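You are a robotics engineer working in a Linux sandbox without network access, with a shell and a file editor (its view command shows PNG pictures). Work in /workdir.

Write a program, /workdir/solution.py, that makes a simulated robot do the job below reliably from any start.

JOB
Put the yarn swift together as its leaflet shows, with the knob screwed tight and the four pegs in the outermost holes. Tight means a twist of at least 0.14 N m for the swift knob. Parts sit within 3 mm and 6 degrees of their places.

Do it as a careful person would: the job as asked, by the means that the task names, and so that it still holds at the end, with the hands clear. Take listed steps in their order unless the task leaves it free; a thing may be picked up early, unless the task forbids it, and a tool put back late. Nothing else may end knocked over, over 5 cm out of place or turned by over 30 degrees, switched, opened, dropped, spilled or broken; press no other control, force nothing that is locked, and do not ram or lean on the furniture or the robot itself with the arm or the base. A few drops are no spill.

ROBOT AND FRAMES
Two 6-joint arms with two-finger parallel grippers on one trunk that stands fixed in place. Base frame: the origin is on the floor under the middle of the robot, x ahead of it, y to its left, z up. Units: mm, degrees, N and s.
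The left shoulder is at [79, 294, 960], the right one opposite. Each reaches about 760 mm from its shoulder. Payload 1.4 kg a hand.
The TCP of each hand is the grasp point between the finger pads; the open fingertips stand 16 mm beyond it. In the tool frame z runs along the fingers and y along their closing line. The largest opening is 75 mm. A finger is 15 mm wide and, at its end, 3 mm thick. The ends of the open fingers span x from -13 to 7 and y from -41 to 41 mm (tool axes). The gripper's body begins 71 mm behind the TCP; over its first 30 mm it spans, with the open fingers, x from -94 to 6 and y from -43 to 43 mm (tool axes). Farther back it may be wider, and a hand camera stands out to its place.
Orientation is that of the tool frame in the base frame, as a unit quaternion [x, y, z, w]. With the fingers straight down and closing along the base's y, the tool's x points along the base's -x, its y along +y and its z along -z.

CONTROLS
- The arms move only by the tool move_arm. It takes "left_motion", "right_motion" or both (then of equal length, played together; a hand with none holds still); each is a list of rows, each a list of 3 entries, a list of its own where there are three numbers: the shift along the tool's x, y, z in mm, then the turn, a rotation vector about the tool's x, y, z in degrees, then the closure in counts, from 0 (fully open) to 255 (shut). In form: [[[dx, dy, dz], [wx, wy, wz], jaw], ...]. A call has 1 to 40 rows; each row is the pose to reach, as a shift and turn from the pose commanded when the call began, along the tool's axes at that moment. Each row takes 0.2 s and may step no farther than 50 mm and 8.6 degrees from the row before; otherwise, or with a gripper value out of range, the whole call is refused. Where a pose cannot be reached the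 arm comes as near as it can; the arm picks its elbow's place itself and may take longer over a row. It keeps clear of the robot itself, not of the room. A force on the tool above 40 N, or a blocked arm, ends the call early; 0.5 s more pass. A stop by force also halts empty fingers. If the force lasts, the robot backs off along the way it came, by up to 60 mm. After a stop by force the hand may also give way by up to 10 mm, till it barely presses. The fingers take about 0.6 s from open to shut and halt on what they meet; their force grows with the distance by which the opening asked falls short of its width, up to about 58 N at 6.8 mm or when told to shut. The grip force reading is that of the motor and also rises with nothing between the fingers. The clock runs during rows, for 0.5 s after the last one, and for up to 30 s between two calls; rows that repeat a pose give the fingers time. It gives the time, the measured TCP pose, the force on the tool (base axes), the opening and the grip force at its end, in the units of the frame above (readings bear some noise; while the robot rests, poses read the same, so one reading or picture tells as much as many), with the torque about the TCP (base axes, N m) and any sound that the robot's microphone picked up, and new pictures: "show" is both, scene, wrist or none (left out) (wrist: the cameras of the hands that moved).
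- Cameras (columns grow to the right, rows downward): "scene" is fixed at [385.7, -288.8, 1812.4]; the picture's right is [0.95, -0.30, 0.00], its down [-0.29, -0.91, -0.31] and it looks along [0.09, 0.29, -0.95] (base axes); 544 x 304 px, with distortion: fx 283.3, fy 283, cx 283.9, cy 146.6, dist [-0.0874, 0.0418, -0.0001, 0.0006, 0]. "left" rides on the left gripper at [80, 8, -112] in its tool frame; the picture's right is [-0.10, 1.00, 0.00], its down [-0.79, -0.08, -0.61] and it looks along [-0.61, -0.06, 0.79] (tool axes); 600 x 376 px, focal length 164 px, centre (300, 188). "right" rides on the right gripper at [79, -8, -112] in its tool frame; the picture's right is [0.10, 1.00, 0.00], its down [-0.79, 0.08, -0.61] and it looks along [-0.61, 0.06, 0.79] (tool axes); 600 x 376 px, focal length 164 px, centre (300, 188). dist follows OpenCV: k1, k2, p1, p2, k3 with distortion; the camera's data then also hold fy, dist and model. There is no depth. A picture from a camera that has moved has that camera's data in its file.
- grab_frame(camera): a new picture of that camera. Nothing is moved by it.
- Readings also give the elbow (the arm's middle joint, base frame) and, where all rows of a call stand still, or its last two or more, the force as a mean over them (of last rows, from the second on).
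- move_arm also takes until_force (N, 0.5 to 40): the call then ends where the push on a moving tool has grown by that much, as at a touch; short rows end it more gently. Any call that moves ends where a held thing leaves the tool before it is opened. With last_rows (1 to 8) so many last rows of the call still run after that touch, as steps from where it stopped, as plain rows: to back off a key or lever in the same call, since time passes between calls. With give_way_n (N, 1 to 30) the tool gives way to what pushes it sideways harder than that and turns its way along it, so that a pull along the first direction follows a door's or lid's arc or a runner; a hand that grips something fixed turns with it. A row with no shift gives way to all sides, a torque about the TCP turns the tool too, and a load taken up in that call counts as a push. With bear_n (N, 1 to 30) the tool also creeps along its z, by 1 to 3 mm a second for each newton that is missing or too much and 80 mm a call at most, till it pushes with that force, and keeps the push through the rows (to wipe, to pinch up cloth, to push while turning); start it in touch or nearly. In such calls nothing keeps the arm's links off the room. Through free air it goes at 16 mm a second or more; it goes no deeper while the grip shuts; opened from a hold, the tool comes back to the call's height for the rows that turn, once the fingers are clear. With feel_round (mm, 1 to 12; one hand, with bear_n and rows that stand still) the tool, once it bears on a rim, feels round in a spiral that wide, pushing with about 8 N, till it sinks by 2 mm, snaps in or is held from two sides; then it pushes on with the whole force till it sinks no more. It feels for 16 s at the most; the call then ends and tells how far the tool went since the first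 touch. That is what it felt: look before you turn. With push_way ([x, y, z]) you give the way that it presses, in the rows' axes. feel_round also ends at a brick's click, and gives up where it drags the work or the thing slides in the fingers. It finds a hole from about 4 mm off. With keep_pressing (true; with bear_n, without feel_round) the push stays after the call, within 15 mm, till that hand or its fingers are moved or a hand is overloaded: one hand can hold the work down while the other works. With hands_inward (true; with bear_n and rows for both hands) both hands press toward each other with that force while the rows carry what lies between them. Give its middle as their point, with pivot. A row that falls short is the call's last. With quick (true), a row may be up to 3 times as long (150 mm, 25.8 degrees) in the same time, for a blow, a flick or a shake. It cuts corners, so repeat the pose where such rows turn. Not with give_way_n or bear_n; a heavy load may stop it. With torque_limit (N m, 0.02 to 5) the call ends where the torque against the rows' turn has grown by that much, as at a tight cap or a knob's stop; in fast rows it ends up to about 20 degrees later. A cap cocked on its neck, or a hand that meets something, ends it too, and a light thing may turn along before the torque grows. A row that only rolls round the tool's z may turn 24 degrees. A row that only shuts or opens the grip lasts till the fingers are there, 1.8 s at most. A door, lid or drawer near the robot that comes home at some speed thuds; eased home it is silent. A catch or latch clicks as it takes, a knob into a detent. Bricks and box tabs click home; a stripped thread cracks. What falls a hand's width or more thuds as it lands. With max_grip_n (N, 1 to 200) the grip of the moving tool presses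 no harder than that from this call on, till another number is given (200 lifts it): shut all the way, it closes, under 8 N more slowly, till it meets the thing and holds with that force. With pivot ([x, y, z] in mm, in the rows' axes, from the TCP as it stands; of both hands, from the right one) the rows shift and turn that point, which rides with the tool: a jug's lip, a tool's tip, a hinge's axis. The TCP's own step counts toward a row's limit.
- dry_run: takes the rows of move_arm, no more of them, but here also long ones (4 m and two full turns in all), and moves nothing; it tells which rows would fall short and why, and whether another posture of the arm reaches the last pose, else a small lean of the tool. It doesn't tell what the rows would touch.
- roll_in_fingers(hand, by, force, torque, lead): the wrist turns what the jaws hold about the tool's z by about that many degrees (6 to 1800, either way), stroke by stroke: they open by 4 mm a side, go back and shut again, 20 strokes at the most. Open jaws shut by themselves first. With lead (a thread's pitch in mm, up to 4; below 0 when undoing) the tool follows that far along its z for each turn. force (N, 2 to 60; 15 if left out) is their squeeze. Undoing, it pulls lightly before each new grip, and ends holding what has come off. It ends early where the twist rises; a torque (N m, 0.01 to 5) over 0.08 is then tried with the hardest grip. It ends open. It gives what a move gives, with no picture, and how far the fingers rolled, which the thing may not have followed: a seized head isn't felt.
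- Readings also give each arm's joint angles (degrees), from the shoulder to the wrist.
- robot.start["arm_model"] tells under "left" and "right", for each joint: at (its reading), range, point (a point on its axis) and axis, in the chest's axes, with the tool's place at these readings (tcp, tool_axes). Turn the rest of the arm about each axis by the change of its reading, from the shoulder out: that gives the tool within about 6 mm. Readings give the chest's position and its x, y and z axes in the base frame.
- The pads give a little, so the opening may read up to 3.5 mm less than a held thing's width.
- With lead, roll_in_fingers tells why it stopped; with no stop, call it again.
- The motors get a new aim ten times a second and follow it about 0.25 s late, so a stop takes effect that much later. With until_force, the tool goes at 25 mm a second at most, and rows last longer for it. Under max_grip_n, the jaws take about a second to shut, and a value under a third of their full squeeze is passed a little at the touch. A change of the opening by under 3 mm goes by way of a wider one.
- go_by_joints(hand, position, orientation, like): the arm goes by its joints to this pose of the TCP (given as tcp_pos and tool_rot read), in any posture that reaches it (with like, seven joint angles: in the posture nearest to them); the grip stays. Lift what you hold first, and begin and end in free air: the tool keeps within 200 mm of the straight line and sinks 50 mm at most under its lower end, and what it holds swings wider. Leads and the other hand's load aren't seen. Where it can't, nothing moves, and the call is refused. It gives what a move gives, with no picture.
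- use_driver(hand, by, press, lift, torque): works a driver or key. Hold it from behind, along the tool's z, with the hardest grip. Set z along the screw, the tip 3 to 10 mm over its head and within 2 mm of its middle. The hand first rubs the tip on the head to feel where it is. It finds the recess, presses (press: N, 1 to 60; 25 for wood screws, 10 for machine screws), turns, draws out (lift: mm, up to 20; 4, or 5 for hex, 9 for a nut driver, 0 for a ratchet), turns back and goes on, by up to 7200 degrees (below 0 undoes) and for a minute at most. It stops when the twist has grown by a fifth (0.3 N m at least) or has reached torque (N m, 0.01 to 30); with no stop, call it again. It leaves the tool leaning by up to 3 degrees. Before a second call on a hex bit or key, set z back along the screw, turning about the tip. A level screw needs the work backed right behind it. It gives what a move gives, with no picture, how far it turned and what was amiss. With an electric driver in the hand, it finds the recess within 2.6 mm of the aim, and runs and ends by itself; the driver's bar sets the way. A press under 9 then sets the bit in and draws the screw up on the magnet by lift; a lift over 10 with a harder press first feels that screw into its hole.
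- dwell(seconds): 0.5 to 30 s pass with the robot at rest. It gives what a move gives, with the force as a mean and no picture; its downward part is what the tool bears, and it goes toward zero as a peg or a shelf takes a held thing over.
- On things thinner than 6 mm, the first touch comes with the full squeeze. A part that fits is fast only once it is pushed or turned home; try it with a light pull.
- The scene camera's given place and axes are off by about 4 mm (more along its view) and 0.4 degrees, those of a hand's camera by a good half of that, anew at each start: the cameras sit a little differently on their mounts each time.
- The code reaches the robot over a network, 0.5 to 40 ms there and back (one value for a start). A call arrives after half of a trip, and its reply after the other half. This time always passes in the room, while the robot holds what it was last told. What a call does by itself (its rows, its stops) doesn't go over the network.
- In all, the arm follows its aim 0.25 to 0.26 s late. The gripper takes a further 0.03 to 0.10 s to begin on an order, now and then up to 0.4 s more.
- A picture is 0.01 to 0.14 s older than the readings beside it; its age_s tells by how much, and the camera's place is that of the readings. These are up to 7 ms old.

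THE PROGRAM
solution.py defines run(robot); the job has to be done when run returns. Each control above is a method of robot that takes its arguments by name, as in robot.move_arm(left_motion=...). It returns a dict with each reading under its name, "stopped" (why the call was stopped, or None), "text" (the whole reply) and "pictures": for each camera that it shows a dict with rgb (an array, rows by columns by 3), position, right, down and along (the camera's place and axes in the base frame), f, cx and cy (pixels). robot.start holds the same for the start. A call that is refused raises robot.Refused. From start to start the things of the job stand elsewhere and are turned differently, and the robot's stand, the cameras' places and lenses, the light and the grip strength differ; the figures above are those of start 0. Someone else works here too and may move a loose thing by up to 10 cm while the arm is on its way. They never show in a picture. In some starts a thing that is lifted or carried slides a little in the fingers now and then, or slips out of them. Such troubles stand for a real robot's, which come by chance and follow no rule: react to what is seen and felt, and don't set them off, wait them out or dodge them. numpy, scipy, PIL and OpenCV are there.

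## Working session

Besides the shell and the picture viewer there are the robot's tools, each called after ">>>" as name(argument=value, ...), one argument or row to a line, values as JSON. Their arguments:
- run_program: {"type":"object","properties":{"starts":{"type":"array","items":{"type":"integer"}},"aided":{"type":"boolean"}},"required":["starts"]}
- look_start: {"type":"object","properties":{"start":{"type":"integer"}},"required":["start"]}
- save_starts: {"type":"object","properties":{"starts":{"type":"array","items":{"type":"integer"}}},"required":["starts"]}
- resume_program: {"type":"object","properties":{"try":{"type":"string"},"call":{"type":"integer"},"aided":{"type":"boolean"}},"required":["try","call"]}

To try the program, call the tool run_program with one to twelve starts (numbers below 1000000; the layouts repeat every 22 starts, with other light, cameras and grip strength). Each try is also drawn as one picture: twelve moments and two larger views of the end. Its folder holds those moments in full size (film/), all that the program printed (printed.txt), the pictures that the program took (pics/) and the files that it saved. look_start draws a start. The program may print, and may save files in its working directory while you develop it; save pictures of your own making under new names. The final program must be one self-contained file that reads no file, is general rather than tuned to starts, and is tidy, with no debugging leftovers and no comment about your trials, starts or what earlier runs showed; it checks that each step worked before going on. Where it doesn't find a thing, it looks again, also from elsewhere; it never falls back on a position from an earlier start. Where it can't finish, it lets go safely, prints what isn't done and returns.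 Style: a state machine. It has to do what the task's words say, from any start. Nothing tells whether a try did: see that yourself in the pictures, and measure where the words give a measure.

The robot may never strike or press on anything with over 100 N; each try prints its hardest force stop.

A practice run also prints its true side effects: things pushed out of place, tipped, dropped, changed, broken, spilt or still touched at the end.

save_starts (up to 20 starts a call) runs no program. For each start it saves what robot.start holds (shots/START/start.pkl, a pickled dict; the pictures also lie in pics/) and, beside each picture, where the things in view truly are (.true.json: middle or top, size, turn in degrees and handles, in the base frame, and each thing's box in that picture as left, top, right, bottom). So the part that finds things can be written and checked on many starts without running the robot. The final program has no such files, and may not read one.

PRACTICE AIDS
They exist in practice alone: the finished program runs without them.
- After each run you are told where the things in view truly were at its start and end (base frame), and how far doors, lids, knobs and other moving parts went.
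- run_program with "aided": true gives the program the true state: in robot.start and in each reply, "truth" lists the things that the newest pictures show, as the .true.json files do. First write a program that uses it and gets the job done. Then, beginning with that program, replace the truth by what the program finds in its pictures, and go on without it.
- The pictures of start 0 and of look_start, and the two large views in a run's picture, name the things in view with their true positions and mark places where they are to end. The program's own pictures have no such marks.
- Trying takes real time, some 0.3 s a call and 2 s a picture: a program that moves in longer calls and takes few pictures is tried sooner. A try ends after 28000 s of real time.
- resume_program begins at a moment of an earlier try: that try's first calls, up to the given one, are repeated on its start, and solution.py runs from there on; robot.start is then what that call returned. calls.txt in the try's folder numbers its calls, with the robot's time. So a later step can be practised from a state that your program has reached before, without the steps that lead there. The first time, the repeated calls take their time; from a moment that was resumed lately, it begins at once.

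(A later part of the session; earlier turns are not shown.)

View /workdir/runs/047_start59/film.png

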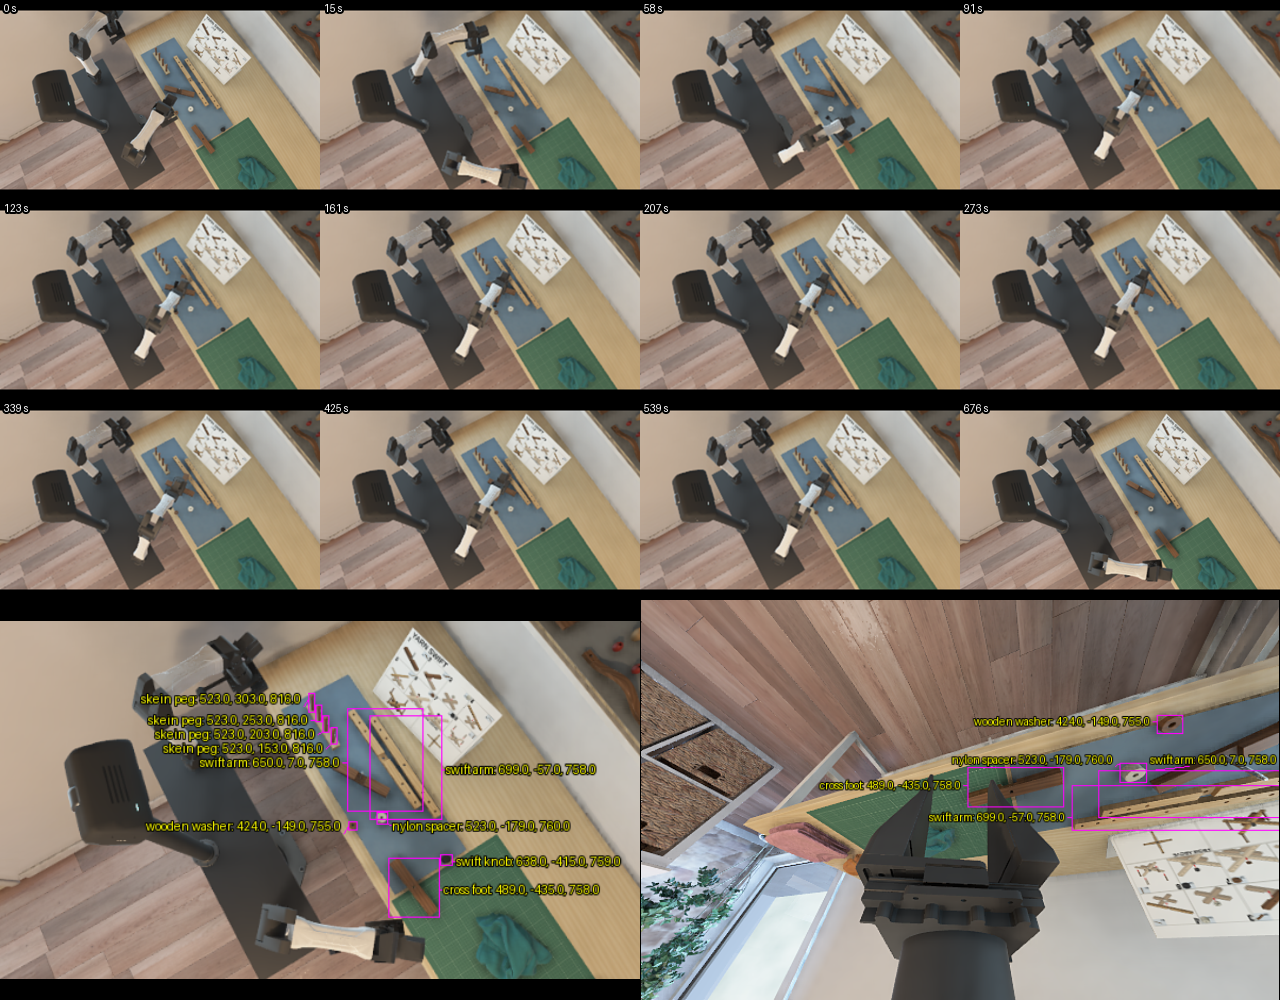

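```bash
cd /workdir; wc -l src/*.py; cat src/10_math.py src/20_shapes.py
```

```text
  124 src/10_math.py
  179 src/20_shapes.py
  215 src/30_vision.py
  356 src/40_hand.py
  199 src/50_bench.py
  238 src/60_find.py
  377 src/70_skills.py
  245 src/80_job.py
 1933 total
"""Puts a yarn swift together as its leaflet shows.

The joints are soft and their readings lie, so all places are measured with the hand cameras:
each picture is matched against the edges of the known parts, which corrects both the places of
the parts and an error model of the arm. Units are mm and degrees; poses are 4 x 4 matrices in a
world frame that is tied to the parts board.
"""
import collections
import contextlib
import copy
import itertools

import cv2
import numpy as np
from scipy.spatial.transform import Rotation

X, Y, Z = np.eye(3)
inv, norm = np.linalg.inv, np.linalg.norm


class Trouble(Exception):
    """A step did not work out."""


class Stopped(Trouble):
    """The robot ended a move early."""


# ---------------------------------------------------------------------------------------- poses

def unit(v):
    return v / (norm(v, axis=-1, keepdims=True) + 1e-12)


def rot(v):
    """Rotation matrices of rotation vectors."""
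    v = np.asarray(v, float)
    return Rotation.from_rotvec(v.reshape(-1, 3), degrees=True).as_matrix().reshape(v.shape + (3,))


def spin(axis, angle):
    return rot(np.multiply.outer(angle, axis))


def pose(R=np.eye(3), p=(0, 0, 0)):
    T = np.zeros(np.broadcast_shapes(np.shape(R)[:-2], np.shape(p)[:-1]) + (4, 4))
    T[..., :3, :3], T[..., :3, 3], T[..., 3, 3] = R, p, 1
    return T


def shift(p):
    return pose(p=p)


def twist(x):
    """The pose of a shift and a rotation vector."""
    x = np.asarray(x, float)
    return pose(rot(x[..., 3:]), x[..., :3])


def untwist(T):
    return np.concatenate([T[..., :3, 3], Rotation.from_matrix(T[..., :3, :3]).as_rotvec(degrees=True)], -1)


def about(point, R):
    """The motion that turns by R round a point."""
    return shift(point) @ pose(R) @ shift(-np.asarray(point))


def apply(T, points):
    moved = np.atleast_2d(points) @ T[..., :3, :3].swapaxes(-1, -2) + T[..., None, :3, 3]
    return moved[..., 0, :] if np.ndim(points) == 1 else moved


def frame(axes, origin):
    return pose(Rotation.from_matrix(np.transpose(axes)).as_matrix(), origin)


def between(A, B, shares):
    """Poses on the straight way from A to B."""
    return A @ twist(np.multiply.outer(shares, untwist(inv(A) @ B)))


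def above(T, height):
    return shift(np.multiply.outer(height, Z)) @ T


def eased(length, speed):
    """Shares of a way, one a row, that begin and end slowly."""
    n = int(length / speed * 1.5) + 2
    return .5 - .5 * np.cos(np.pi * np.arange(1, n + 1) / n)


def bearing(v):
    return np.degrees(np.arctan2(v[..., 1], v[..., 0]))


def wrap(angle, period=360):
    return (angle + period / 2) % period - period / 2


def lean(T):
    return np.degrees(np.arccos(np.clip(T[2, 2], -1, 1)))


def upright(T):
    """The pose T without its lean."""
    return pose(spin(Z, bearing(T[:3, 0])), T[:3, 3])


def aim(heading, pitch, roll=0.):
    """Tool axes with the fingers down, then leant toward the heading by pitch, and sideways by roll."""
    return spin(Z, heading) @ spin(-Y, pitch) @ np.diag([-1., 1., -1.]) @ spin(X, roll)


def grid(*axes):
    return np.array(list(itertools.product(*axes)), float)


def root(cov):
    values, vectors = np.linalg.eigh(cov)
    return vectors * np.sqrt(np.maximum(values, 0))


# ---------------------------------------------------------------------------------------- parts

TABLE_TOP, BOARD_TOP = 740., 749.
BOARD_HALF = np.array([400.1, 149.8])
BOLT_TIP = 82.
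PIN = 16.
NOTCH = dict(foot=10., upper=9.)
OUTER_HOLE = 200.
WEIGHTS = dict(foot=1.15, spacer=.25, lower=1.8, upper=1.8)

UNKNOWN, BLUE, BIRCH, BEECH, WALNUT, NYLON, BLACK, STEEL, HOLE = range(9)
COLOURS = np.array([[128, 128, 128], [105, 128, 142], [190, 168, 122], [180, 142, 90], [125, 85, 62],
                    [215, 212, 200], [50, 50, 52], [128, 128, 128], [60, 40, 22]], float)


class Shape:
    """Boxes and upright cylinders, with the edges that a camera sees of them."""

    def __init__(self, length, width, height):
        self.length, self.width, self.height = length, width, height
        self.boxes, self.rounds, self.holes, self.edges = [], [], [], []

    @staticmethod
    def segment(a, b, step=4.):
        a, b = np.array(a, float), np.array(b, float)
        n = max(3, round(norm(b - a) / step))
        return a + np.outer(np.arange(n) + .5, b - a) / n, np.tile((b - a) / n, (n, 1))

    def ring(self, x, z, radius, n):
        out = spin(Z, np.arange(n) * 360 / n)
        self.edges.append((out[:, :, 0] * radius + (x, 0, z), out[:, :, 1] * 2 * np.pi * radius / n))

    def prism(self, outline, half):
        for (x0, z0), (x1, z1) in zip(outline, outline[1:] + outline[:1]):
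            self.edges += [self.segment((x0, y, z0), (x1, y, z1)) for y in (-half, half)]
            self.edges.append(self.segment((x0, -half, z0), (x0, half, z0)))

    def hole(self, x, z, radius):
        self.holes.append((x, z, radius))
        self.ring(x, z, radius, 14)

    def round(self, radius, low, high, material, rims=()):
        self.rounds.append((radius, low, high, material))
        for z in rims:
            self.ring(0, z, radius, 28)

    def outline(self, eye):
        """Points and tangents of all edges, with the flanks of the cylinders as seen from the eye."""
        edges = list(self.edges)
        for radius, low, high, _ in self.rounds:
            half = np.degrees(np.arccos(radius / max(norm(eye[:2]), radius)))
            for foot in spin(Z, bearing(eye) + np.array([-half, half]))[:, :, 0] * radius:
                edges.append(self.segment(foot + Z * low, foot + Z * high, 3.))
        return np.vstack([p for p, _ in edges]), np.vstack([t for _, t in edges])

    def cast(self, eye, rays):
        """For each ray: how far it goes, the material that it meets and whether that faces up."""
        depth, material, top = np.full(len(rays), np.inf), np.zeros(len(rays), int), np.zeros(len(rays), bool)
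        with np.errstate(all='ignore'):
            spans = []
            for low, high, stuff in self.boxes:
                a, b = (low - eye) / rays, (high - eye) / rays
                near = np.minimum(a, b)
                spans.append((near.max(1), np.maximum(a, b).min(1), near[:, 2], stuff))
            square, middle = (rays[:, :2] ** 2).sum(1), -rays[:, :2] @ eye[:2]
            for radius, low, high, stuff in self.rounds:
                half = np.sqrt(middle ** 2 - square * (eye[:2] @ eye[:2] - radius ** 2))
                a, b = (low - eye[2]) / rays[:, 2], (high - eye[2]) / rays[:, 2]
                cap = np.minimum(a, b)
                spans.append((np.maximum((middle - half) / square, cap),
                              np.minimum((middle + half) / square, np.maximum(a, b)), cap, stuff))
            for enter, leave, cap, stuff in spans:
                hit = (enter < leave) & (enter > 0) & (enter < depth)
                depth[hit], material[hit], top[hit] = enter[hit], stuff, (enter == cap)[hit]
            met = eye + rays * depth[:, None]
            for x, z, radius in self.holes:
                through = eye + rays * ((z - eye[2]) / rays[:, 2:])
                material[top & (abs(met[:, 2] - z) < 1.5) & (np.hypot(through[:, 0] - x, through[:, 1]) < radius)] = HOLE
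        return depth, material, top

    def distance(self, points):
        gaps = [abs(points - np.add(low, high) / 2) - np.subtract(high, low) / 2 for low, high, _ in self.boxes]
        gaps += [np.stack([norm(points[..., :2], axis=-1) - radius,
                           abs(points[..., 2] - (low + high) / 2) - (high - low) / 2], -1)
                 for radius, low, high, _ in self.rounds]
        return np.min([norm(np.maximum(g, 0), axis=-1) + np.minimum(g.max(-1), 0) for g in gaps], 0)

    def hull(self):
        """Points that stand for the shape when it is carried past other things."""
        half = self.width / 2
        if self.boxes:
            return grid(np.linspace(-.5, .5, self.length // 14) * self.length, (-half, half), (0, self.height))
        around = spin(Z, np.arange(0, 360, 60))[:, :, 0] * half
        return np.vstack([around + Z * z for z in np.linspace(0, self.height, 2 + self.height // 25)])


def notched_bar(length, width, height, notch, notch_up, material, holes):
    shape = Shape(length, width, height)
    end, side, gap, low, high, middle = length / 2 - .1, width / 2 - .1, notch / 2 + .1, .85, height - .3, height / 2
    whole, cut = (low, high) if notch_up else (high, low)
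    shape.prism([(-end, whole), (end, whole), (end, cut), (gap, cut), (gap, middle), (-gap, middle), (-gap, cut),
                 (-end, cut)], side)
    shape.boxes += [((-end, -side, low), (-gap, side, high), material), ((gap, -side, low), (end, side, high), material),
                    ((-gap - 1, -side, min(whole, middle)), (gap + 1, side, max(whole, middle)), material)]
    for x, radius in holes:
        shape.hole(x, middle if notch_up and x == 0 else high, radius)
    return shape


def disc(radius, height, below, above, bore, material):
    """A short cylinder whose rounded rims show `below` and `above` mm inside its faces."""
    shape = Shape(2 * radius, 2 * radius, height)
    shape.round(radius, below, height - above, material, (below, height - above))
    if bore:
        shape.hole(0, height, bore)
    return shape


def make_shapes():
    holes = [(0, 4.1)] + [(x * side, 3.85) for x in (120, 160, OUTER_HOLE) for side in (-1, 1)]
    base = notched_bar(220, 36, 20, 36.7, True, WALNUT, [])
    base.round(3.3, 10, BOLT_TIP, STEEL)
    peg = Shape(13.7, 13.7, 126)
    peg.round(3.8, 0, PIN, WALNUT)
    peg.round(7, PIN, 54, WALNUT, (PIN,))
    for radius, low, high in ((6.65, 54, 71), (6.2, 71, 86), (5.85, 86, 109), (8.4, 113, 121)):
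        peg.round(radius, low, high, WALNUT)
    rack = Shape(200, 32, 20)
    rack.prism([(-100.2, 0), (100.2, 0), (100.2, 20.1), (-100.2, 20.1)], 16.1)
    rack.boxes.append(((-100.2, -16.1, 0), (100.2, 16.1, 20.1), BIRCH))
    board = Shape(800, 300, 0)
    corners = np.c_[BOARD_HALF * [(-1, -1), (1, -1), (1, 1), (-1, 1)], np.zeros(4)]
    board.edges += [Shape.segment(a, b, 6.) for a, b in zip(corners, np.roll(corners, 1, 0))]
    board.boxes += [(corners[0] - Z * .2, corners[2], BLUE), (corners[0] - Z * 9, corners[2] - Z * .2, BIRCH),
                    (corners[0] - (16, 16, 12), corners[2] + (16, 16, -9), BIRCH)]
    return dict(board=board, rack=rack, base=base, peg=peg,
                foot=notched_bar(220, 36, 20, 36.7, False, WALNUT, [(0, 4.4)]),
                lower=notched_bar(440, 30, 18, 30.6, True, BEECH, holes),
                upper=notched_bar(440, 30, 18, 30.6, False, BEECH, holes),
                spacer=disc(18., 22, 1.46, .35, 4.1, NYLON),
                washer=disc(13.85, 12, 1., .3, 4.25, WALNUT),
                knob=disc(15.2, 20, 1., 2.2, 0, BLACK))


SHAPES = make_shapes()


class Node:
    """A pose relative to a parent, with its uncertainty and the correction of a fit under way."""

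    def __init__(self, T, parent=None, sigma=0., kind=None):
        self.T, self.parent, self.kind = T, parent, kind
        self.cov = np.diag(np.square(sigma) * np.ones(6))
        self.fix = np.zeros(6)

    @property
    def shape(self):
        return SHAPES[self.kind]

    def world(self):
        local = self.T @ twist(self.fix) if self.fix.any() else self.T
        return local if self.parent is None else self.parent.world() @ local

    def lineage(self):
        return [self] + (self.parent.lineage() if self.parent else [])

    def doubt(self, sigma, axes=None):
        """Add uncertainty, given in the node's own axes or in those of a world pose."""
        T = np.eye(4) if axes is None else inv(self.world()) @ axes
        R = T[:3, :3]
        spread = np.block([[R, np.radians(np.cross(T[:3, 3], R.T).T)], [np.zeros((3, 3)), R]]) * sigma
        self.cov = self.cov + spread @ spread.T

    def put(self, T, parent, sigma):
        """Place the node at the world pose T, to ride on the parent from now on."""
        self.T, self.parent = T if parent is None else inv(parent.world()) @ T, parent
        self.cov = np.diag(np.square(sigma) * np.ones(6))
```

```bash
cd /workdir; cat src/40_hand.py src/50_bench.py
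```

```text
# ----------------------------------------------------------------------------------------- arms

class Kinematics:
    """The arm as its readings describe it."""

    JOINTS = [0, 1, 3, 4, 5, 6]

    def __init__(self, start, side):
        model, chest = start['arm_model'][side], frame(start['chest axes'], start['chest position'])
        self.at, self.limits, points, axes = (np.array(model[key], float)[self.JOINTS]
                                              for key in ('at', 'range', 'point', 'axis'))
        self.points, self.axes = apply(chest, points), unit(axes @ chest[:3, :3].T)
        self.tool = chest @ frame(model['tool_axes'], model['tcp'])
        self.outward = np.cross(self.axes[1], Z)
        self.wrist = self.points[4] + self.axes[4] * ((self.points[5] - self.points[4]) @ self.axes[4])
        upper, fore = self.flat(np.diff(self.points[1:4], axis=0))
        self.length, self.straight = abs(upper) + abs(fore), self.at[2] + np.angle(fore / upper, True)

    def flat(self, v):
        """Vectors in the plane of the arm, as complex numbers."""
        return v @ self.outward + 1j * v[..., 2]

    def links(self, q):
        R = rot(self.axes * (q - self.at)[..., None])
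        turns = pose(R, self.points - (R @ self.points[..., None])[..., 0])
        return np.stack(list(itertools.accumulate(np.moveaxis(turns, -3, 0), np.matmul)), -3)

    def forward(self, q):
        return self.links(q)[..., -1, :, :] @ self.tool

    def screws(self, q):
        """The joints' axes and the motion of the TCP for a radian of each."""
        links = self.links(q)
        axes = (links[..., :3, :3] @ self.axes[..., None])[..., 0]
        points = (links[..., :3, :3] @ self.points[..., None])[..., 0] + links[..., :3, 3]
        return axes, np.cross(axes, (links[..., -1:, :, :] @ self.tool)[..., :3, 3] - points)

    def inverse(self, T):
        """Joint angles with the elbow up, and the mm of reach left."""
        def angle(a, b, axis):
            return np.degrees(np.arctan2(np.cross(a, b) @ axis, b @ a))

        p, flat = self.points, self.flat
        wrist = apply(T @ inv(self.tool), self.wrist) - p[0]
        turn = wrap(bearing(wrist) - bearing(self.outward))
        back = spin(-Z, turn)
        wrist, R = (back @ wrist[..., None])[..., 0] + p[0], back @ T[..., :3, :3]
        pitch = np.angle(flat(R[..., 2]) / flat(self.tool[:3, 2]))
        target = flat(wrist - p[1]) - flat(self.wrist - p[3]) * np.exp(1j * pitch)
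        upper, fore = flat(p[2] - p[1]), flat(p[3] - p[2])
        a, b, c = abs(upper), abs(fore), abs(target)
        rise = np.angle(target) + np.arccos(np.clip((a * a + c * c - b * b) / (2 * a * c), -1, 1))
        shoulder = np.angle(upper) - rise
        elbow = np.angle(fore) - np.angle(target - a * np.exp(1j * rise)) - shoulder
        R = spin(self.axes[1], np.degrees(pitch)) @ R
        sway = angle(self.tool[:3, 2], R[..., 2], self.axes[4])
        roll = angle(self.tool[:3, 0], (spin(-self.axes[4], sway) @ R)[..., 0], self.axes[5])
        q = self.at + np.stack([turn * self.axes[0, 2], *np.degrees([shoulder, elbow, -pitch - shoulder - elbow]),
                                sway, roll], -1)
        q[..., 5] = wrap(q[..., 5])
        return q, a + b - c


class Calibration:
    """A Kalman filter for the difference between where the tool is read and where it is.

    Each joint has an offset, a scale error, play and a sag under load. The joints' errors also hold
    a shift of the tool that about cancels what the offsets do to its place. The arm's foot and the
    tool are each a little off, and a last term takes up what holds only near the present posture.
    """

    JOINTS, SHIFT, FOOT, TOOL, LOCAL = slice(27), slice(24, 27), slice(27, 33), slice(33, 39), slice(39, 45)
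    SIGMA = np.r_[np.c_[(.5, 1.2, 1.2, 3.5, 3, 3), [.4] * 6, (.2, .1, .1, .1, .1, .1), [.4] * 6].ravel(),
                  4, 4, 4, 6, 6, 4, .6, 1.2, .7, 1, 1, 1, .3, .3, .3, .8, .8, .8, .15, .15, .15]
    MIDDLE = np.array([0, 30, 75, 70, 90, 0])

    def __init__(self, kinematics):
        self.kinematics = kinematics
        spread = np.diag(self.SIGMA)
        spread[self.SHIFT, :24:4] = -np.radians(kinematics.screws(self.MIDDLE)[1].T) * self.SIGMA[:24:4]
        self.prior = spread @ spread.T
        self.x, self.cov = np.zeros(len(self.SIGMA)), self.prior

    def terms(self, q, lag):
        """The error of each joint for a unit of each unknown."""
        axes, motions = self.kinematics.screws(q)
        own = np.stack(np.broadcast_arrays(1., (q - self.MIDDLE) / 57, np.tanh(lag / .2), -motions[..., 2] / 300), -1)
        shifts = np.degrees(inv(np.concatenate([motions, axes], -1))[..., :3, :].swapaxes(-1, -2))
        return np.concatenate([(np.eye(6)[:, :, None] * own[..., None, :, :]).reshape(q.shape + (24,)), shifts], -1)

    def offsets(self, q, lag):
        return self.terms(q, lag) @ self.x[self.JOINTS]

    def ends(self):
        origin = shift(self.kinematics.points[0])
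        return origin @ twist(self.x[self.FOOT]) @ inv(origin), twist(self.x[self.TOOL] + self.x[self.LOCAL])

    def forward(self, true_q):
        foot, tool = self.ends()
        return foot @ self.kinematics.forward(true_q) @ tool

    def reading(self, true_q, lag=0., rounds=4):
        """What the joints read at these true angles, and the mm of reach that the shift uses up there."""
        straight = self.kinematics.straight
        q = np.maximum(true_q - self.x[:24:4], (-360, -360, 45, -360, 20, -360))
        for _ in range(rounds):
            terms = self.terms(q, lag)
            shifted = terms[..., self.SHIFT] @ self.x[self.SHIFT]
            plain, bend = true_q - terms[..., :24] @ self.x[:24], q[..., 2] - straight
            strength, wanted = shifted[..., 2] * bend, plain[..., 2] - straight
            bend = np.maximum((wanted + np.sqrt(np.maximum(wanted ** 2 - 4 * strength, 0))) / 2, 5)
            extra = strength / bend - shifted[..., 2]
            q = plain - shifted - np.multiply.outer(extra, (0, -.5, 1, -.5, 0, 0))
        return q, np.maximum(strength, 0) * np.radians(1) ** 2 * self.kinematics.length / 2

    def inverse(self, T):
        """True joint angles for world poses, and the room left: mm of reach or degrees to a limit."""
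        foot, tool = self.ends()
        q, reach = self.kinematics.inverse(inv(foot) @ T @ inv(tool))
        read, used = self.reading(q, rounds=2)
        low, high = self.kinematics.limits.T
        return q, np.minimum(reach - used, 2 * np.minimum(np.minimum(q, read) - low, high - np.maximum(q, read)).min(-1))

    def possible(self, true_q):
        """The nearest true joint angles that lie within the joints' ranges."""
        read = self.reading(true_q, rounds=2)[0]
        return true_q + np.clip(read, *(self.kinematics.limits + (1.5, -1.5)).T) - read

    def rates(self, q, lag):
        """The tool's motion, in its own axes, for each unknown."""
        true_q = q + self.offsets(q, lag)
        T = self.kinematics.forward(true_q)
        axes, motions = self.kinematics.screws(true_q)
        axes, motions = np.vstack([axes, np.zeros((3, 3)), np.eye(3)]), np.radians(motions)
        motions = np.vstack([motions, np.eye(3), np.radians(np.cross(np.eye(3), T[:3, 3] - self.kinematics.points[0]))])
        screws = np.c_[motions @ T[:3, :3], axes @ T[:3, :3]].T
        return np.c_[screws[:, :6] @ self.terms(q, lag), screws[:, 6:], np.eye(6), np.eye(6)]

    def moved(self, degrees):
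        fade = np.ones(len(self.x))
        fade[self.LOCAL] = np.exp(-degrees / 25 - .02)
        self.x *= fade
        self.cov = self.cov * np.outer(fade, fade) + np.diag((1 - fade ** 2 + 2e-5) * self.SIGMA ** 2)

    def learn(self, q, lag, T, cov):
        """Take over a tool pose T, known to within cov, that a fit has made of this filter's own guess."""
        for _ in range(3):
            rates = self.rates(q, lag)
            guess = rates @ self.cov @ rates.T
            gain = self.cov @ rates.T @ inv(guess)
            self.x += gain @ untwist(inv(self.forward(q + self.offsets(q, lag))) @ T)
        self.cov = self.cov - gain @ (guess - cov) @ gain.T


OPEN = 74.9
FINGERTIP = np.array([7., 0., 16.4])
MOUNTS = dict(left=(79.56, 7.84, -111.79, -28.44, -31.37, 91.79), right=(79.49, -7.8, -111.35, -30.58, -27.72, 81.09))
FINGER_OUTLINE = np.array([[11., 20.57, -61.85], [7.42, 23.96, -54.83], [6.63, 7.24, -12.75], [6.93, 1.6, 16.42],
                           [-1.26, -.07, 15.44], [-14.67, -.02, 3.84], [-50.98, 2.07, -39.08]])
FINGER_SECTIONS = [(16, -2, 3), (8, -11, 3.5), (0, -18, 5), (-13, -29, 7.5), (-27, -41, 13), (-40, -52, 18), (-55, -75, 24)]
FINGER = np.vstack([grid(np.linspace(far, 7, 3), (0, thick), (z,)) for z, far, thick in FINGER_SECTIONS])


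def on_both_fingers(points, width):
    return [(points + Y * width / 2) * (1, side, 1) for side in (-1, 1)]


def gripper_balls(width):
    """Centres and radii of balls that stand for the fingers, the body, the wrist and the camera."""
    body = grid(np.linspace(-88, 2, 6), np.linspace(-1, 1, 7) * (37 + width / 4), (-68, -92))
    rest = [(-44, 0, -120, 34), (-44, 0, -166, 38), (82, 0, -114, 24), (50, 0, -122, 10), (25, 0, -128, 10)]
    fingers = np.vstack(on_both_fingers(FINGER, width))
    return np.vstack([np.c_[fingers, np.zeros(len(fingers))], np.c_[body, np.full(len(body), 8)], rest])


class FingerView(View):
    """A picture in which the outline of the open fingers is looked for, in the tool's frame."""

    def edges(self, things, of=None):
        parts = [(points, tangents * side) for side, outline in zip((-1, 1), on_both_fingers(FINGER_OUTLINE, OPEN))
                 for points, tangents in map(Shape.segment, outline, outline[1:])]
        points, tangents = (np.vstack(column) for column in zip(*parts))
        uv, normal, _ = self.facing(points, tangents)
        return dict(point=points, uv=uv, normal=normal, owner=np.zeros(len(uv), int), weight=np.ones(len(uv)),
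                    expect=np.tile(X * .6, (len(uv), 1)))


class Hand:
    """One arm with its gripper and camera, moved in the world frame."""

    FRICTION = np.array([[-.2, -1., -.45, -.35, -.38, -.33], [.25, .62, .35, .33, .48, .33]])
    STIFFNESS = np.array([1400, 1400, 1400, 350, 250, 250])

    def __init__(self, robot, side):
        self.robot, self.side = robot, side
        self.kinematics = Kinematics(robot.start, side)
        self.calibration = Calibration(self.kinematics)
        self.node = Node(np.eye(4))
        self.mount = Node(twist(MOUNTS[side]), None, (2.2, 2.2, 2.2, .25, .25, .25))
        self.finger_views = [FingerView(robot.start['pictures'][side], self.mount)]
        self.command = self.q = self.joints_of(robot.start)
        self.jaw, self.adrift, self.strain, self.bias = 0, False, np.zeros(6), np.zeros(6)
        self.load = self.hold = self.origin = None
        self.read(robot.start)

    @property
    def T(self):
        return self.node.T

    @property
    def lag(self):
        return self.command - self.q

    @property
    def true_q(self):
        return self.q + self.calibration.offsets(self.q, self.lag)

    def joints_of(self, reply):
        R = Rotation.from_quat(reply[self.side + '_tool_rot']).as_matrix()
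        return self.kinematics.inverse(pose(R, reply[self.side + '_tcp_pos']))[0]

    def read(self, reply):
        last, self.q = self.q, self.joints_of(reply)
        self.width = reply[self.side + '_width']
        self.force, self.torque = (np.array(reply[self.side + key]) for key in ('_wrist_force', '_torque'))
        self.predict(norm(self.q - last))

    def predict(self, degrees_moved):
        self.calibration.moved(degrees_moved)
        self.node.T = self.calibration.forward(self.true_q)
        rates = self.calibration.rates(self.q, self.lag)
        self.node.cov = rates @ self.calibration.cov @ rates.T

    def unsettle(self):
        """Trust the calibration less."""
        self.calibration.cov = self.calibration.cov + .05 * self.calibration.prior
        self.predict(0.)

    def limbs(self):
        """Sets of points whose hulls hold the arm's links."""
        links, cube = self.kinematics.links(self.true_q), grid(*[(-1, 1)] * 3)
        joints = [apply(link, point) for link, point in zip(links, self.kinematics.points[:5])]
        balls = gripper_balls(OPEN)
        gripper = apply(self.T, (balls[:, None, :3] + (balls[:, None, 3:] + 8) * cube).reshape(-1, 3))
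        return [np.vstack([a + 48 * cube, b + 48 * cube]) for a, b in zip(joints, joints[1:])] + [gripper]

    def measure_mount(self, picture):
        """Find where the camera sits, from the open fingers in its pictures."""
        self.finger_views.append(FingerView(picture, self.mount))
        fingers = [Node(np.eye(4))]
        align(self.finger_views[-1:], fingers, self.mount)
        fit = Fit(self.finger_views, fingers, (3, 2))
        if fit.match(*fingers) > .4:
            fit.keep()
            self.finger_views = None

    def view(self):
        """A new picture from the hand's camera, with the gripper left out."""
        picture = self.robot.grab_frame(camera=self.side)['pictures'][self.side]
        self.predict(0.)
        if self.finger_views and self.width > OPEN - 1:
            self.measure_mount(picture)
        view = View(picture, Node(self.mount.T, self.node))
        for part in (FINGER[:24], FINGER[18:]):
            for finger in on_both_fingers(part, self.width):
                view.hide(apply(self.T, finger))
        slides = max(52, self.width / 2 + 25)
        for block in (((-60, 11), (-slides, slides), (-58, -66)), ((-60, 0), (-47, 47), (-66, -105)),
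                      ((-60, -12), (-33, 33), (-95, -170))):
            view.hide(apply(self.T, grid(*block)))
        return view

    def learn(self):
        self.calibration.learn(self.q, self.lag, self.node.T, self.node.cov)

    def send(self, commands, jaws, **options):
        """Play joint commands, one a row; raises Stopped if the robot stops on the way."""
        commands = np.clip(commands, *(self.kinematics.limits + (.5, -.5)).T)
        rows, last_jaw, way = [], self.jaw, np.vstack([self.command, commands])
        tools, errors = self.kinematics.forward(way), self.calibration.offsets(way, 0.)
        for last, command, jaw, step, change in zip(way, commands, jaws, untwist(inv(tools[:-1]) @ tools[1:]),
                                                    np.diff(errors, axis=0)):
            n = int(max(norm(step[:3]) / 44, norm(step[3:]) / 7.8, abs(change).max() / .9)) + 1
            rows += [(last + (command - last) * k / n, jaw if k == n else last_jaw) for k in range(1, n + 1)]
            last_jaw = jaw
        for first in range(0, len(rows), 40):
            part, jaws = zip(*rows[first:first + 40])
            steps = untwist(inv(self.kinematics.forward(self.command)) @ self.kinematics.forward(np.array(part)))
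            motion = [[step[:3].tolist(), step[3:].tolist(), int(jaw)] for step, jaw in zip(steps, jaws)]
            reply = self.robot.move_arm(**{self.side + '_motion': motion}, **options)
            self.command, self.jaw = part[-1], jaws[-1]
            stop = reply['stopped'] or 'out of reach' in reply['text'] and 'a row fell short'
            if stop:
                self.command, self.adrift = self.joints_of(reply), True
            self.read(reply)
            if stop:
                raise Stopped(f'the {self.side} arm stopped: {stop}')

    def lead(self, path):
        """Commands for a path of true joint angles, each ahead by what friction will hold the joint back."""
        weight, middle = (WEIGHTS.get(self.load.kind, 0), apply(self.load.T, Z * 9)) if self.load else (0, np.zeros(3))
        axes, motions = self.kinematics.screws(path)
        levers = self.kinematics.forward(path)[:, None, :3, :3] @ middle
        sags = weight * (motions + np.cross(axes, levers))[..., 2] / self.STIFFNESS + self.bias
        held_back, lags = np.clip(self.lag - self.strain - sags[0], *self.FRICTION * 1.8), []
        for step, sag in zip(np.diff(np.vstack([self.true_q, path]), axis=0), sags):
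            change = np.where(step > 0, self.FRICTION[1], self.FRICTION[0]) - held_back
            held_back = held_back + change * np.minimum(abs(step) / np.where(change * step > 0, .3, 1.), 1)
            lags.append(sag + held_back)
        return self.calibration.reading(path, np.array(lags))[0] + lags

    def follow(self, path, jaw=None, push=(0, 0, 0), at=None, trim=0., **options):
        """Go along a path of true joint angles, with the soft joints strained so as to push with a force (N).

        Of what the tool then falls short, the share `trim` (one for each world axis) is made up for from now on.
        """
        axes, motions = self.kinematics.screws(path)
        moment = np.zeros(3) if at is None else np.cross(at - self.T[:3, 3], push)
        strain = (motions @ push + axes @ moment) / self.STIFFNESS
        self.bias = self.bias * np.exp(-abs(path[-1] - self.true_q).max() / 100)
        commands, jaws = self.lead(path) + strain, np.broadcast_to(self.jaw if jaw is None else jaw, len(path))
        self.strain = strain[-1]
        self.send([*commands, commands[-1]], [*jaws, jaws[-1]], **options)
        rates = np.c_[np.radians(motions[-1]), axes[-1]]
        self.bias = np.clip(self.bias + ((path[-1] - self.true_q) @ rates * trim) @ inv(rates), -.6, .6)

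    def trace(self, tools, wait=0, **options):
        """Go through poses, one a row, after some rows in which only the fingers move."""
        path = self.calibration.inverse(tools)[0]
        self.follow(np.vstack([np.tile(self.true_q, (wait, 1)), path]), **options)

    def line(self, goal, speed=12., **options):
        """Go straight to a pose, by at most `speed` mm a row."""
        step = untwist(inv(self.T) @ goal)
        shares = eased(max(norm(step[:3]) / speed, norm(step[3:]) / 4), 1)
        path, room = self.calibration.inverse(between(self.T, goal, shares))
        if room[-1] < 1 or room.min() < min(room[0], 1) - 1:
            raise Trouble(f'the {self.side} arm cannot reach that far')
        self.follow(path, **options)

    def grip(self, width, force=200., rows=4):
        self.send([self.command] * rows, [jaw_for(width)] * rows, max_grip_n=force)

    def anchor(self):
        """After a stop the commanded pose is unknown: name it anew. Only in free air."""
        T = self.kinematics.forward(self.q)
        reply = self.robot.go_by_joints(hand=self.side, position=T[:3, 3].tolist(),
                                        orientation=Rotation.from_matrix(T[:3, :3]).as_quat().tolist())
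        self.command, self.adrift = self.q, False
        self.read(reply)


def jaw_for(width):
    return round(float(np.interp(width, (0, 16, 31.2, 46, OPEN), (255, 200, 150, 100, 0))))


# ------------------------------------------------------------------------- the bench and its map

ON_PLANE = np.array([1., 1., 0., 0., 0., .4])
FREE = np.array([1., 1., 1., 1., 1., 1.])
Z_TURN = np.array([0., 0., 0., 0., 0., 1.])
IN_AIR, SLIDING = .3, np.array([.5, .5, 0, 0, 0, 0])
FINGER_ROOM = 16.
STAND_FRONT, STAND_TOP = 155., 895.
LINE_OF_SIGHT = np.outer(np.linspace(.15, .9, 12), (80, 0, -112))


def grasps(kind):
    """Tool poses in a part's frame that pinch it, and how awkward each is."""
    shape, headings = SHAPES[kind], np.arange(0, 360, 15)
    if shape.boxes:
        offsets = np.array([20, 34, 46, 62, 80])[:4 if shape.length < 300 else None]
        rolls, lifts = ((-8, 0, 8), (0, 5)) if shape.length < 300 else (np.arange(-21, 22, 3), (0,))
        offset, heading, pitch, roll, lift = grid(np.r_[-offsets, offsets], (0, 180), range(-10, 41, 10), rolls, lifts).T
    elif kind == 'peg':
        offset, heading, pitch, roll, lift = grid((0,), headings, range(10, 66, 5), (0,), (0,)).T
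    else:
        offset, heading, pitch, roll, lift = grid((0,), headings, range(-24, 49, 6), (0,), (0, 4)).T
    R = spin(X, roll) @ aim(heading, pitch)
    place = np.outer(offset, X) - R @ (.5, 0, 2 if kind == 'peg' else 9)
    if kind == 'peg':
        place[:, 2] += 88
    else:
        tips = np.vstack(on_both_fingers(FINGER[:6], shape.width + FINGER_ROOM))
        place[:, 2] = 2. + lift - (R @ tips.T)[:, 2].min(1)
    cost = (offset / 45) ** 2 + (roll / 6) ** 2 + lift / 2 + ((pitch - (35 if kind == 'peg' else 22)) / 18) ** 2
    return pose(R, place), cost


class Plan:
    """Which hand takes a part, how, and to which seat."""

    def __init__(self, hand, part, grasp, seat, cost):
        self.hand, self.part, self.grasp, self.seat, self.cost = hand, part, grasp, seat, cost


class Bench:
    """Both hands and what is known of the things before them."""

    def __init__(self, robot):
        self.robot = robot
        self.hands = [Hand(robot, side) for side in ('left', 'right')]
        self.things, self.view = {}, None

    def riders(self, part):
        """The part and all that rides on it."""
        return [thing for thing in self.things.values() if part in thing.lineage()]

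    def match(self, hand, view, *sought):
        """Fit the hand and the things to a picture; `sought` ones may be far off."""
        things = list(self.things.values())
        if np.trace(hand.node.cov[3:, 3:]) > .6:
            align([view], things, hand.node)
        for thing in sought:
            align([view], things, thing)
        return Fit([view], things)

    def age(self, hand):
        """Allow for the little that things may have moved since the last look."""
        for thing in self.things.values():
            if thing is hand.load:
                thing.T, thing.cov = hand.hold, np.zeros((6, 6))
                thing.doubt((.25, .25, 1.5, 0, 0, 0), shift(hand.T[:3, 3]))
                thing.doubt((0, 0, 0, .7, 2, .5), hand.T)
            elif thing.kind == 'lower' and thing.parent:
                thing.doubt((.1, .1, 0, .1, .1, 1))
            elif thing.kind == 'upper' and thing.parent:
                thing.doubt(Z_TURN * .5)
            elif thing.kind != 'board' and thing.parent is None:
                thing.doubt(ON_PLANE * (.7 if thing.kind == 'base' and hand.load else .15))

    def look(self, hand, part=None, doubt=None):
        """Take a picture and correct everything by it. What doesn't match is sought farther off."""
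        view, sought = hand.view(), []
        self.age(hand)
        fit = self.match(hand, view)
        suspects = [(thing, Z_TURN * 12 if thing.parent else (3, 3, 0, 0, 0, 10)) for thing in fit.things
                    if thing.kind == 'base' or thing.kind == 'lower' and thing.parent is self.things.get('base')]
        for suspect, sigma in suspects + [(part, doubt)] * bool(part):
            riders = self.riders(suspect)
            if fit.match(*riders) < .72 and (suspect is part or fit.shown(*riders) > 20):
                known = suspect.cov
                suspect.doubt(sigma, hand.T if suspect is hand.load else None)
                wider = self.match(hand, view, *sought, suspect)
                if wider.match(*riders) > fit.match(*riders) + .1:
                    fit, sought = wider, sought + [suspect]
                else:
                    suspect.cov = known
        resting = [thing for thing in fit.things if thing is not hand.load]
        around = [thing for thing in resting if thing is not part or thing.parent]

        def quality(f):
            return max((f.match(*things) for things in (around, resting) if f.shown(*things) > 12), default=f.match(*f.things))

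        if quality(fit) < .65:
            hand.unsettle()
            fit = max(fit, self.match(hand, view, *sought), key=quality)
        if quality(fit) < .5:
            return None
        if hand.load in sought:
            hand.hold = fit.corrected(hand.load)
        fit.keep()
        hand.learn()
        view.node.parent, self.view = copy.copy(hand.node), view
        return fit

    def gaps(self, points, spare=()):
        """How far points are from the table, the robot's stand and, less a margin, from the things."""
        gaps = np.minimum(points[..., 2] - TABLE_TOP, np.maximum(points[..., 0] - STAND_FRONT, points[..., 2] - STAND_TOP))
        for thing in self.things.values():
            if thing not in spare and not any(hand.load is thing for hand in self.hands):
                margin = 0 if thing.kind == 'board' else 2.5
                gaps = np.minimum(gaps, thing.shape.distance(apply(inv(thing.world()), points)) - margin)
        return gaps

    def clearance(self, tools, width, spare=(), load=None):
        """How far the gripper, with a load in it, stays from everything else at these poses."""
        balls = gripper_balls(width)
        if load:
            hull = apply(load.T, load.shape.hull())
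            balls = np.vstack([balls, np.c_[hull, np.zeros(len(hull))]])
        return (self.gaps(apply(tools, balls[:, :3]), spare) - balls[:, 3]).min(-1)

    def best_plan(self, part, seats, lift, extra, variety):
        """The easiest way to take a part to one of the seats, coming from `lift` mm above it.

        The seats have extra costs. With some variety, a grasp that has failed isn't chosen over and over.
        """
        def strain(hand, tools, height):
            room = np.minimum(hand.calibration.inverse(tools)[1], hand.calibration.inverse(above(tools, height))[1] + 1)
            return np.where(room > 4, 14 / np.maximum(room, 4), np.inf)

        holds, awkward = grasps(part.kind)
        awkward = awkward + variety * np.random.default_rng(variety).random(len(holds))
        opening, best = part.shape.width + FINGER_ROOM, None
        if part.parent is None and self.gaps(apply(above(part.world(), np.array([20, 35])), part.shape.hull()), [part]).min() < -2:
            return None
        for hand in self.hands:
            picks = part.world() @ holds
            cost = awkward + strain(hand, picks, 22)
            usable = np.flatnonzero(cost < np.inf)
            usable = usable[np.argsort(cost[usable])][:400]
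            if len(usable):
                cost[usable] += 4 * (self.gaps(apply(picks[usable], LINE_OF_SIGHT), [part]).min(1) < 3)
                usable = usable[self.clearance(picks[usable], opening, [part]) > 1]
                usable = usable[np.argsort(cost[usable])][:120]
            if len(usable) == 0:
                continue
            total = cost[usable, None] + extra + strain(hand, seats @ holds[usable, None], lift)
            for flat in np.argsort(total, None)[:300]:
                i, k = np.unravel_index(flat, total.shape)
                if total[i, k] >= (best.cost if best else np.inf):
                    break
                if self.clearance(above(seats[k] @ holds[usable[i]], 3), part.shape.width + 12, [part]) > 1:
                    best = Plan(hand, part, holds[usable[i]], k, total[i, k])
        return best

    @staticmethod
    def within_reach(hand, tools):
        """The poses, drawn toward the arm's foot as far as it takes to reach them."""
        for _ in range(5):
            inward = unit((hand.kinematics.points[0] - tools[..., :3, 3]) * (1, 1, 0))
            tools = shift(inward * np.clip(4 - hand.calibration.inverse(tools)[1], 0, 40)[..., None]) @ tools
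        return tools

    def climb(self, hand, start, height):
        """True joint angles on the way up from a pose."""
        tools = self.within_reach(hand, above(start, height * np.r_[0, eased(height, 25)]))
        return hand.calibration.possible(hand.calibration.inverse(tools)[0])

    def rise(self, hand, height):
        hand.follow(self.climb(hand, hand.T, height)[1:])

    def travel(self, hand, goal, width=None):
        """Go to a pose through free air, over the things in the way."""
        if hand.adrift:
            hand.anchor()
        top, best = max(hand.T[2, 3], goal[2, 3]), None
        for level in (0, top, top + 25, top + 50, top + 80, top + 120, top + 160):
            up, down = (self.climb(hand, T, max(level - T[2, 3], 0)) for T in (hand.T, goal))
            ends = hand.calibration.forward(np.array([up[-1], down[-1]]))
            length = max(norm(ends[1, :3, 3] - ends[0, :3, 3]), 5 * abs(down[-1] - up[-1]).max())
            probes = up[-1] + np.outer(np.linspace(0, 1, int(length / 12) + 2), down[-1] - up[-1])
            gap = self.clearance(hand.calibration.forward(probes), max(hand.width, width or 0), load=hand.load).min()
            if best is None or gap > best[0]:
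                across = up[-1] + np.outer(eased(length, 36), down[-1] - up[-1])
                best = gap, np.vstack([up[1:] if level > hand.T[2, 3] else up[:0], across,
                                       down[-2::-1] if level > goal[2, 3] else down[:0]])
            if gap > 15:
                break
        if best[0] < 3:
            raise Trouble(f'there is no free way for the {hand.side} hand')
        hand.follow(best[1], None if width is None else jaw_for(width), trim=IN_AIR)
```

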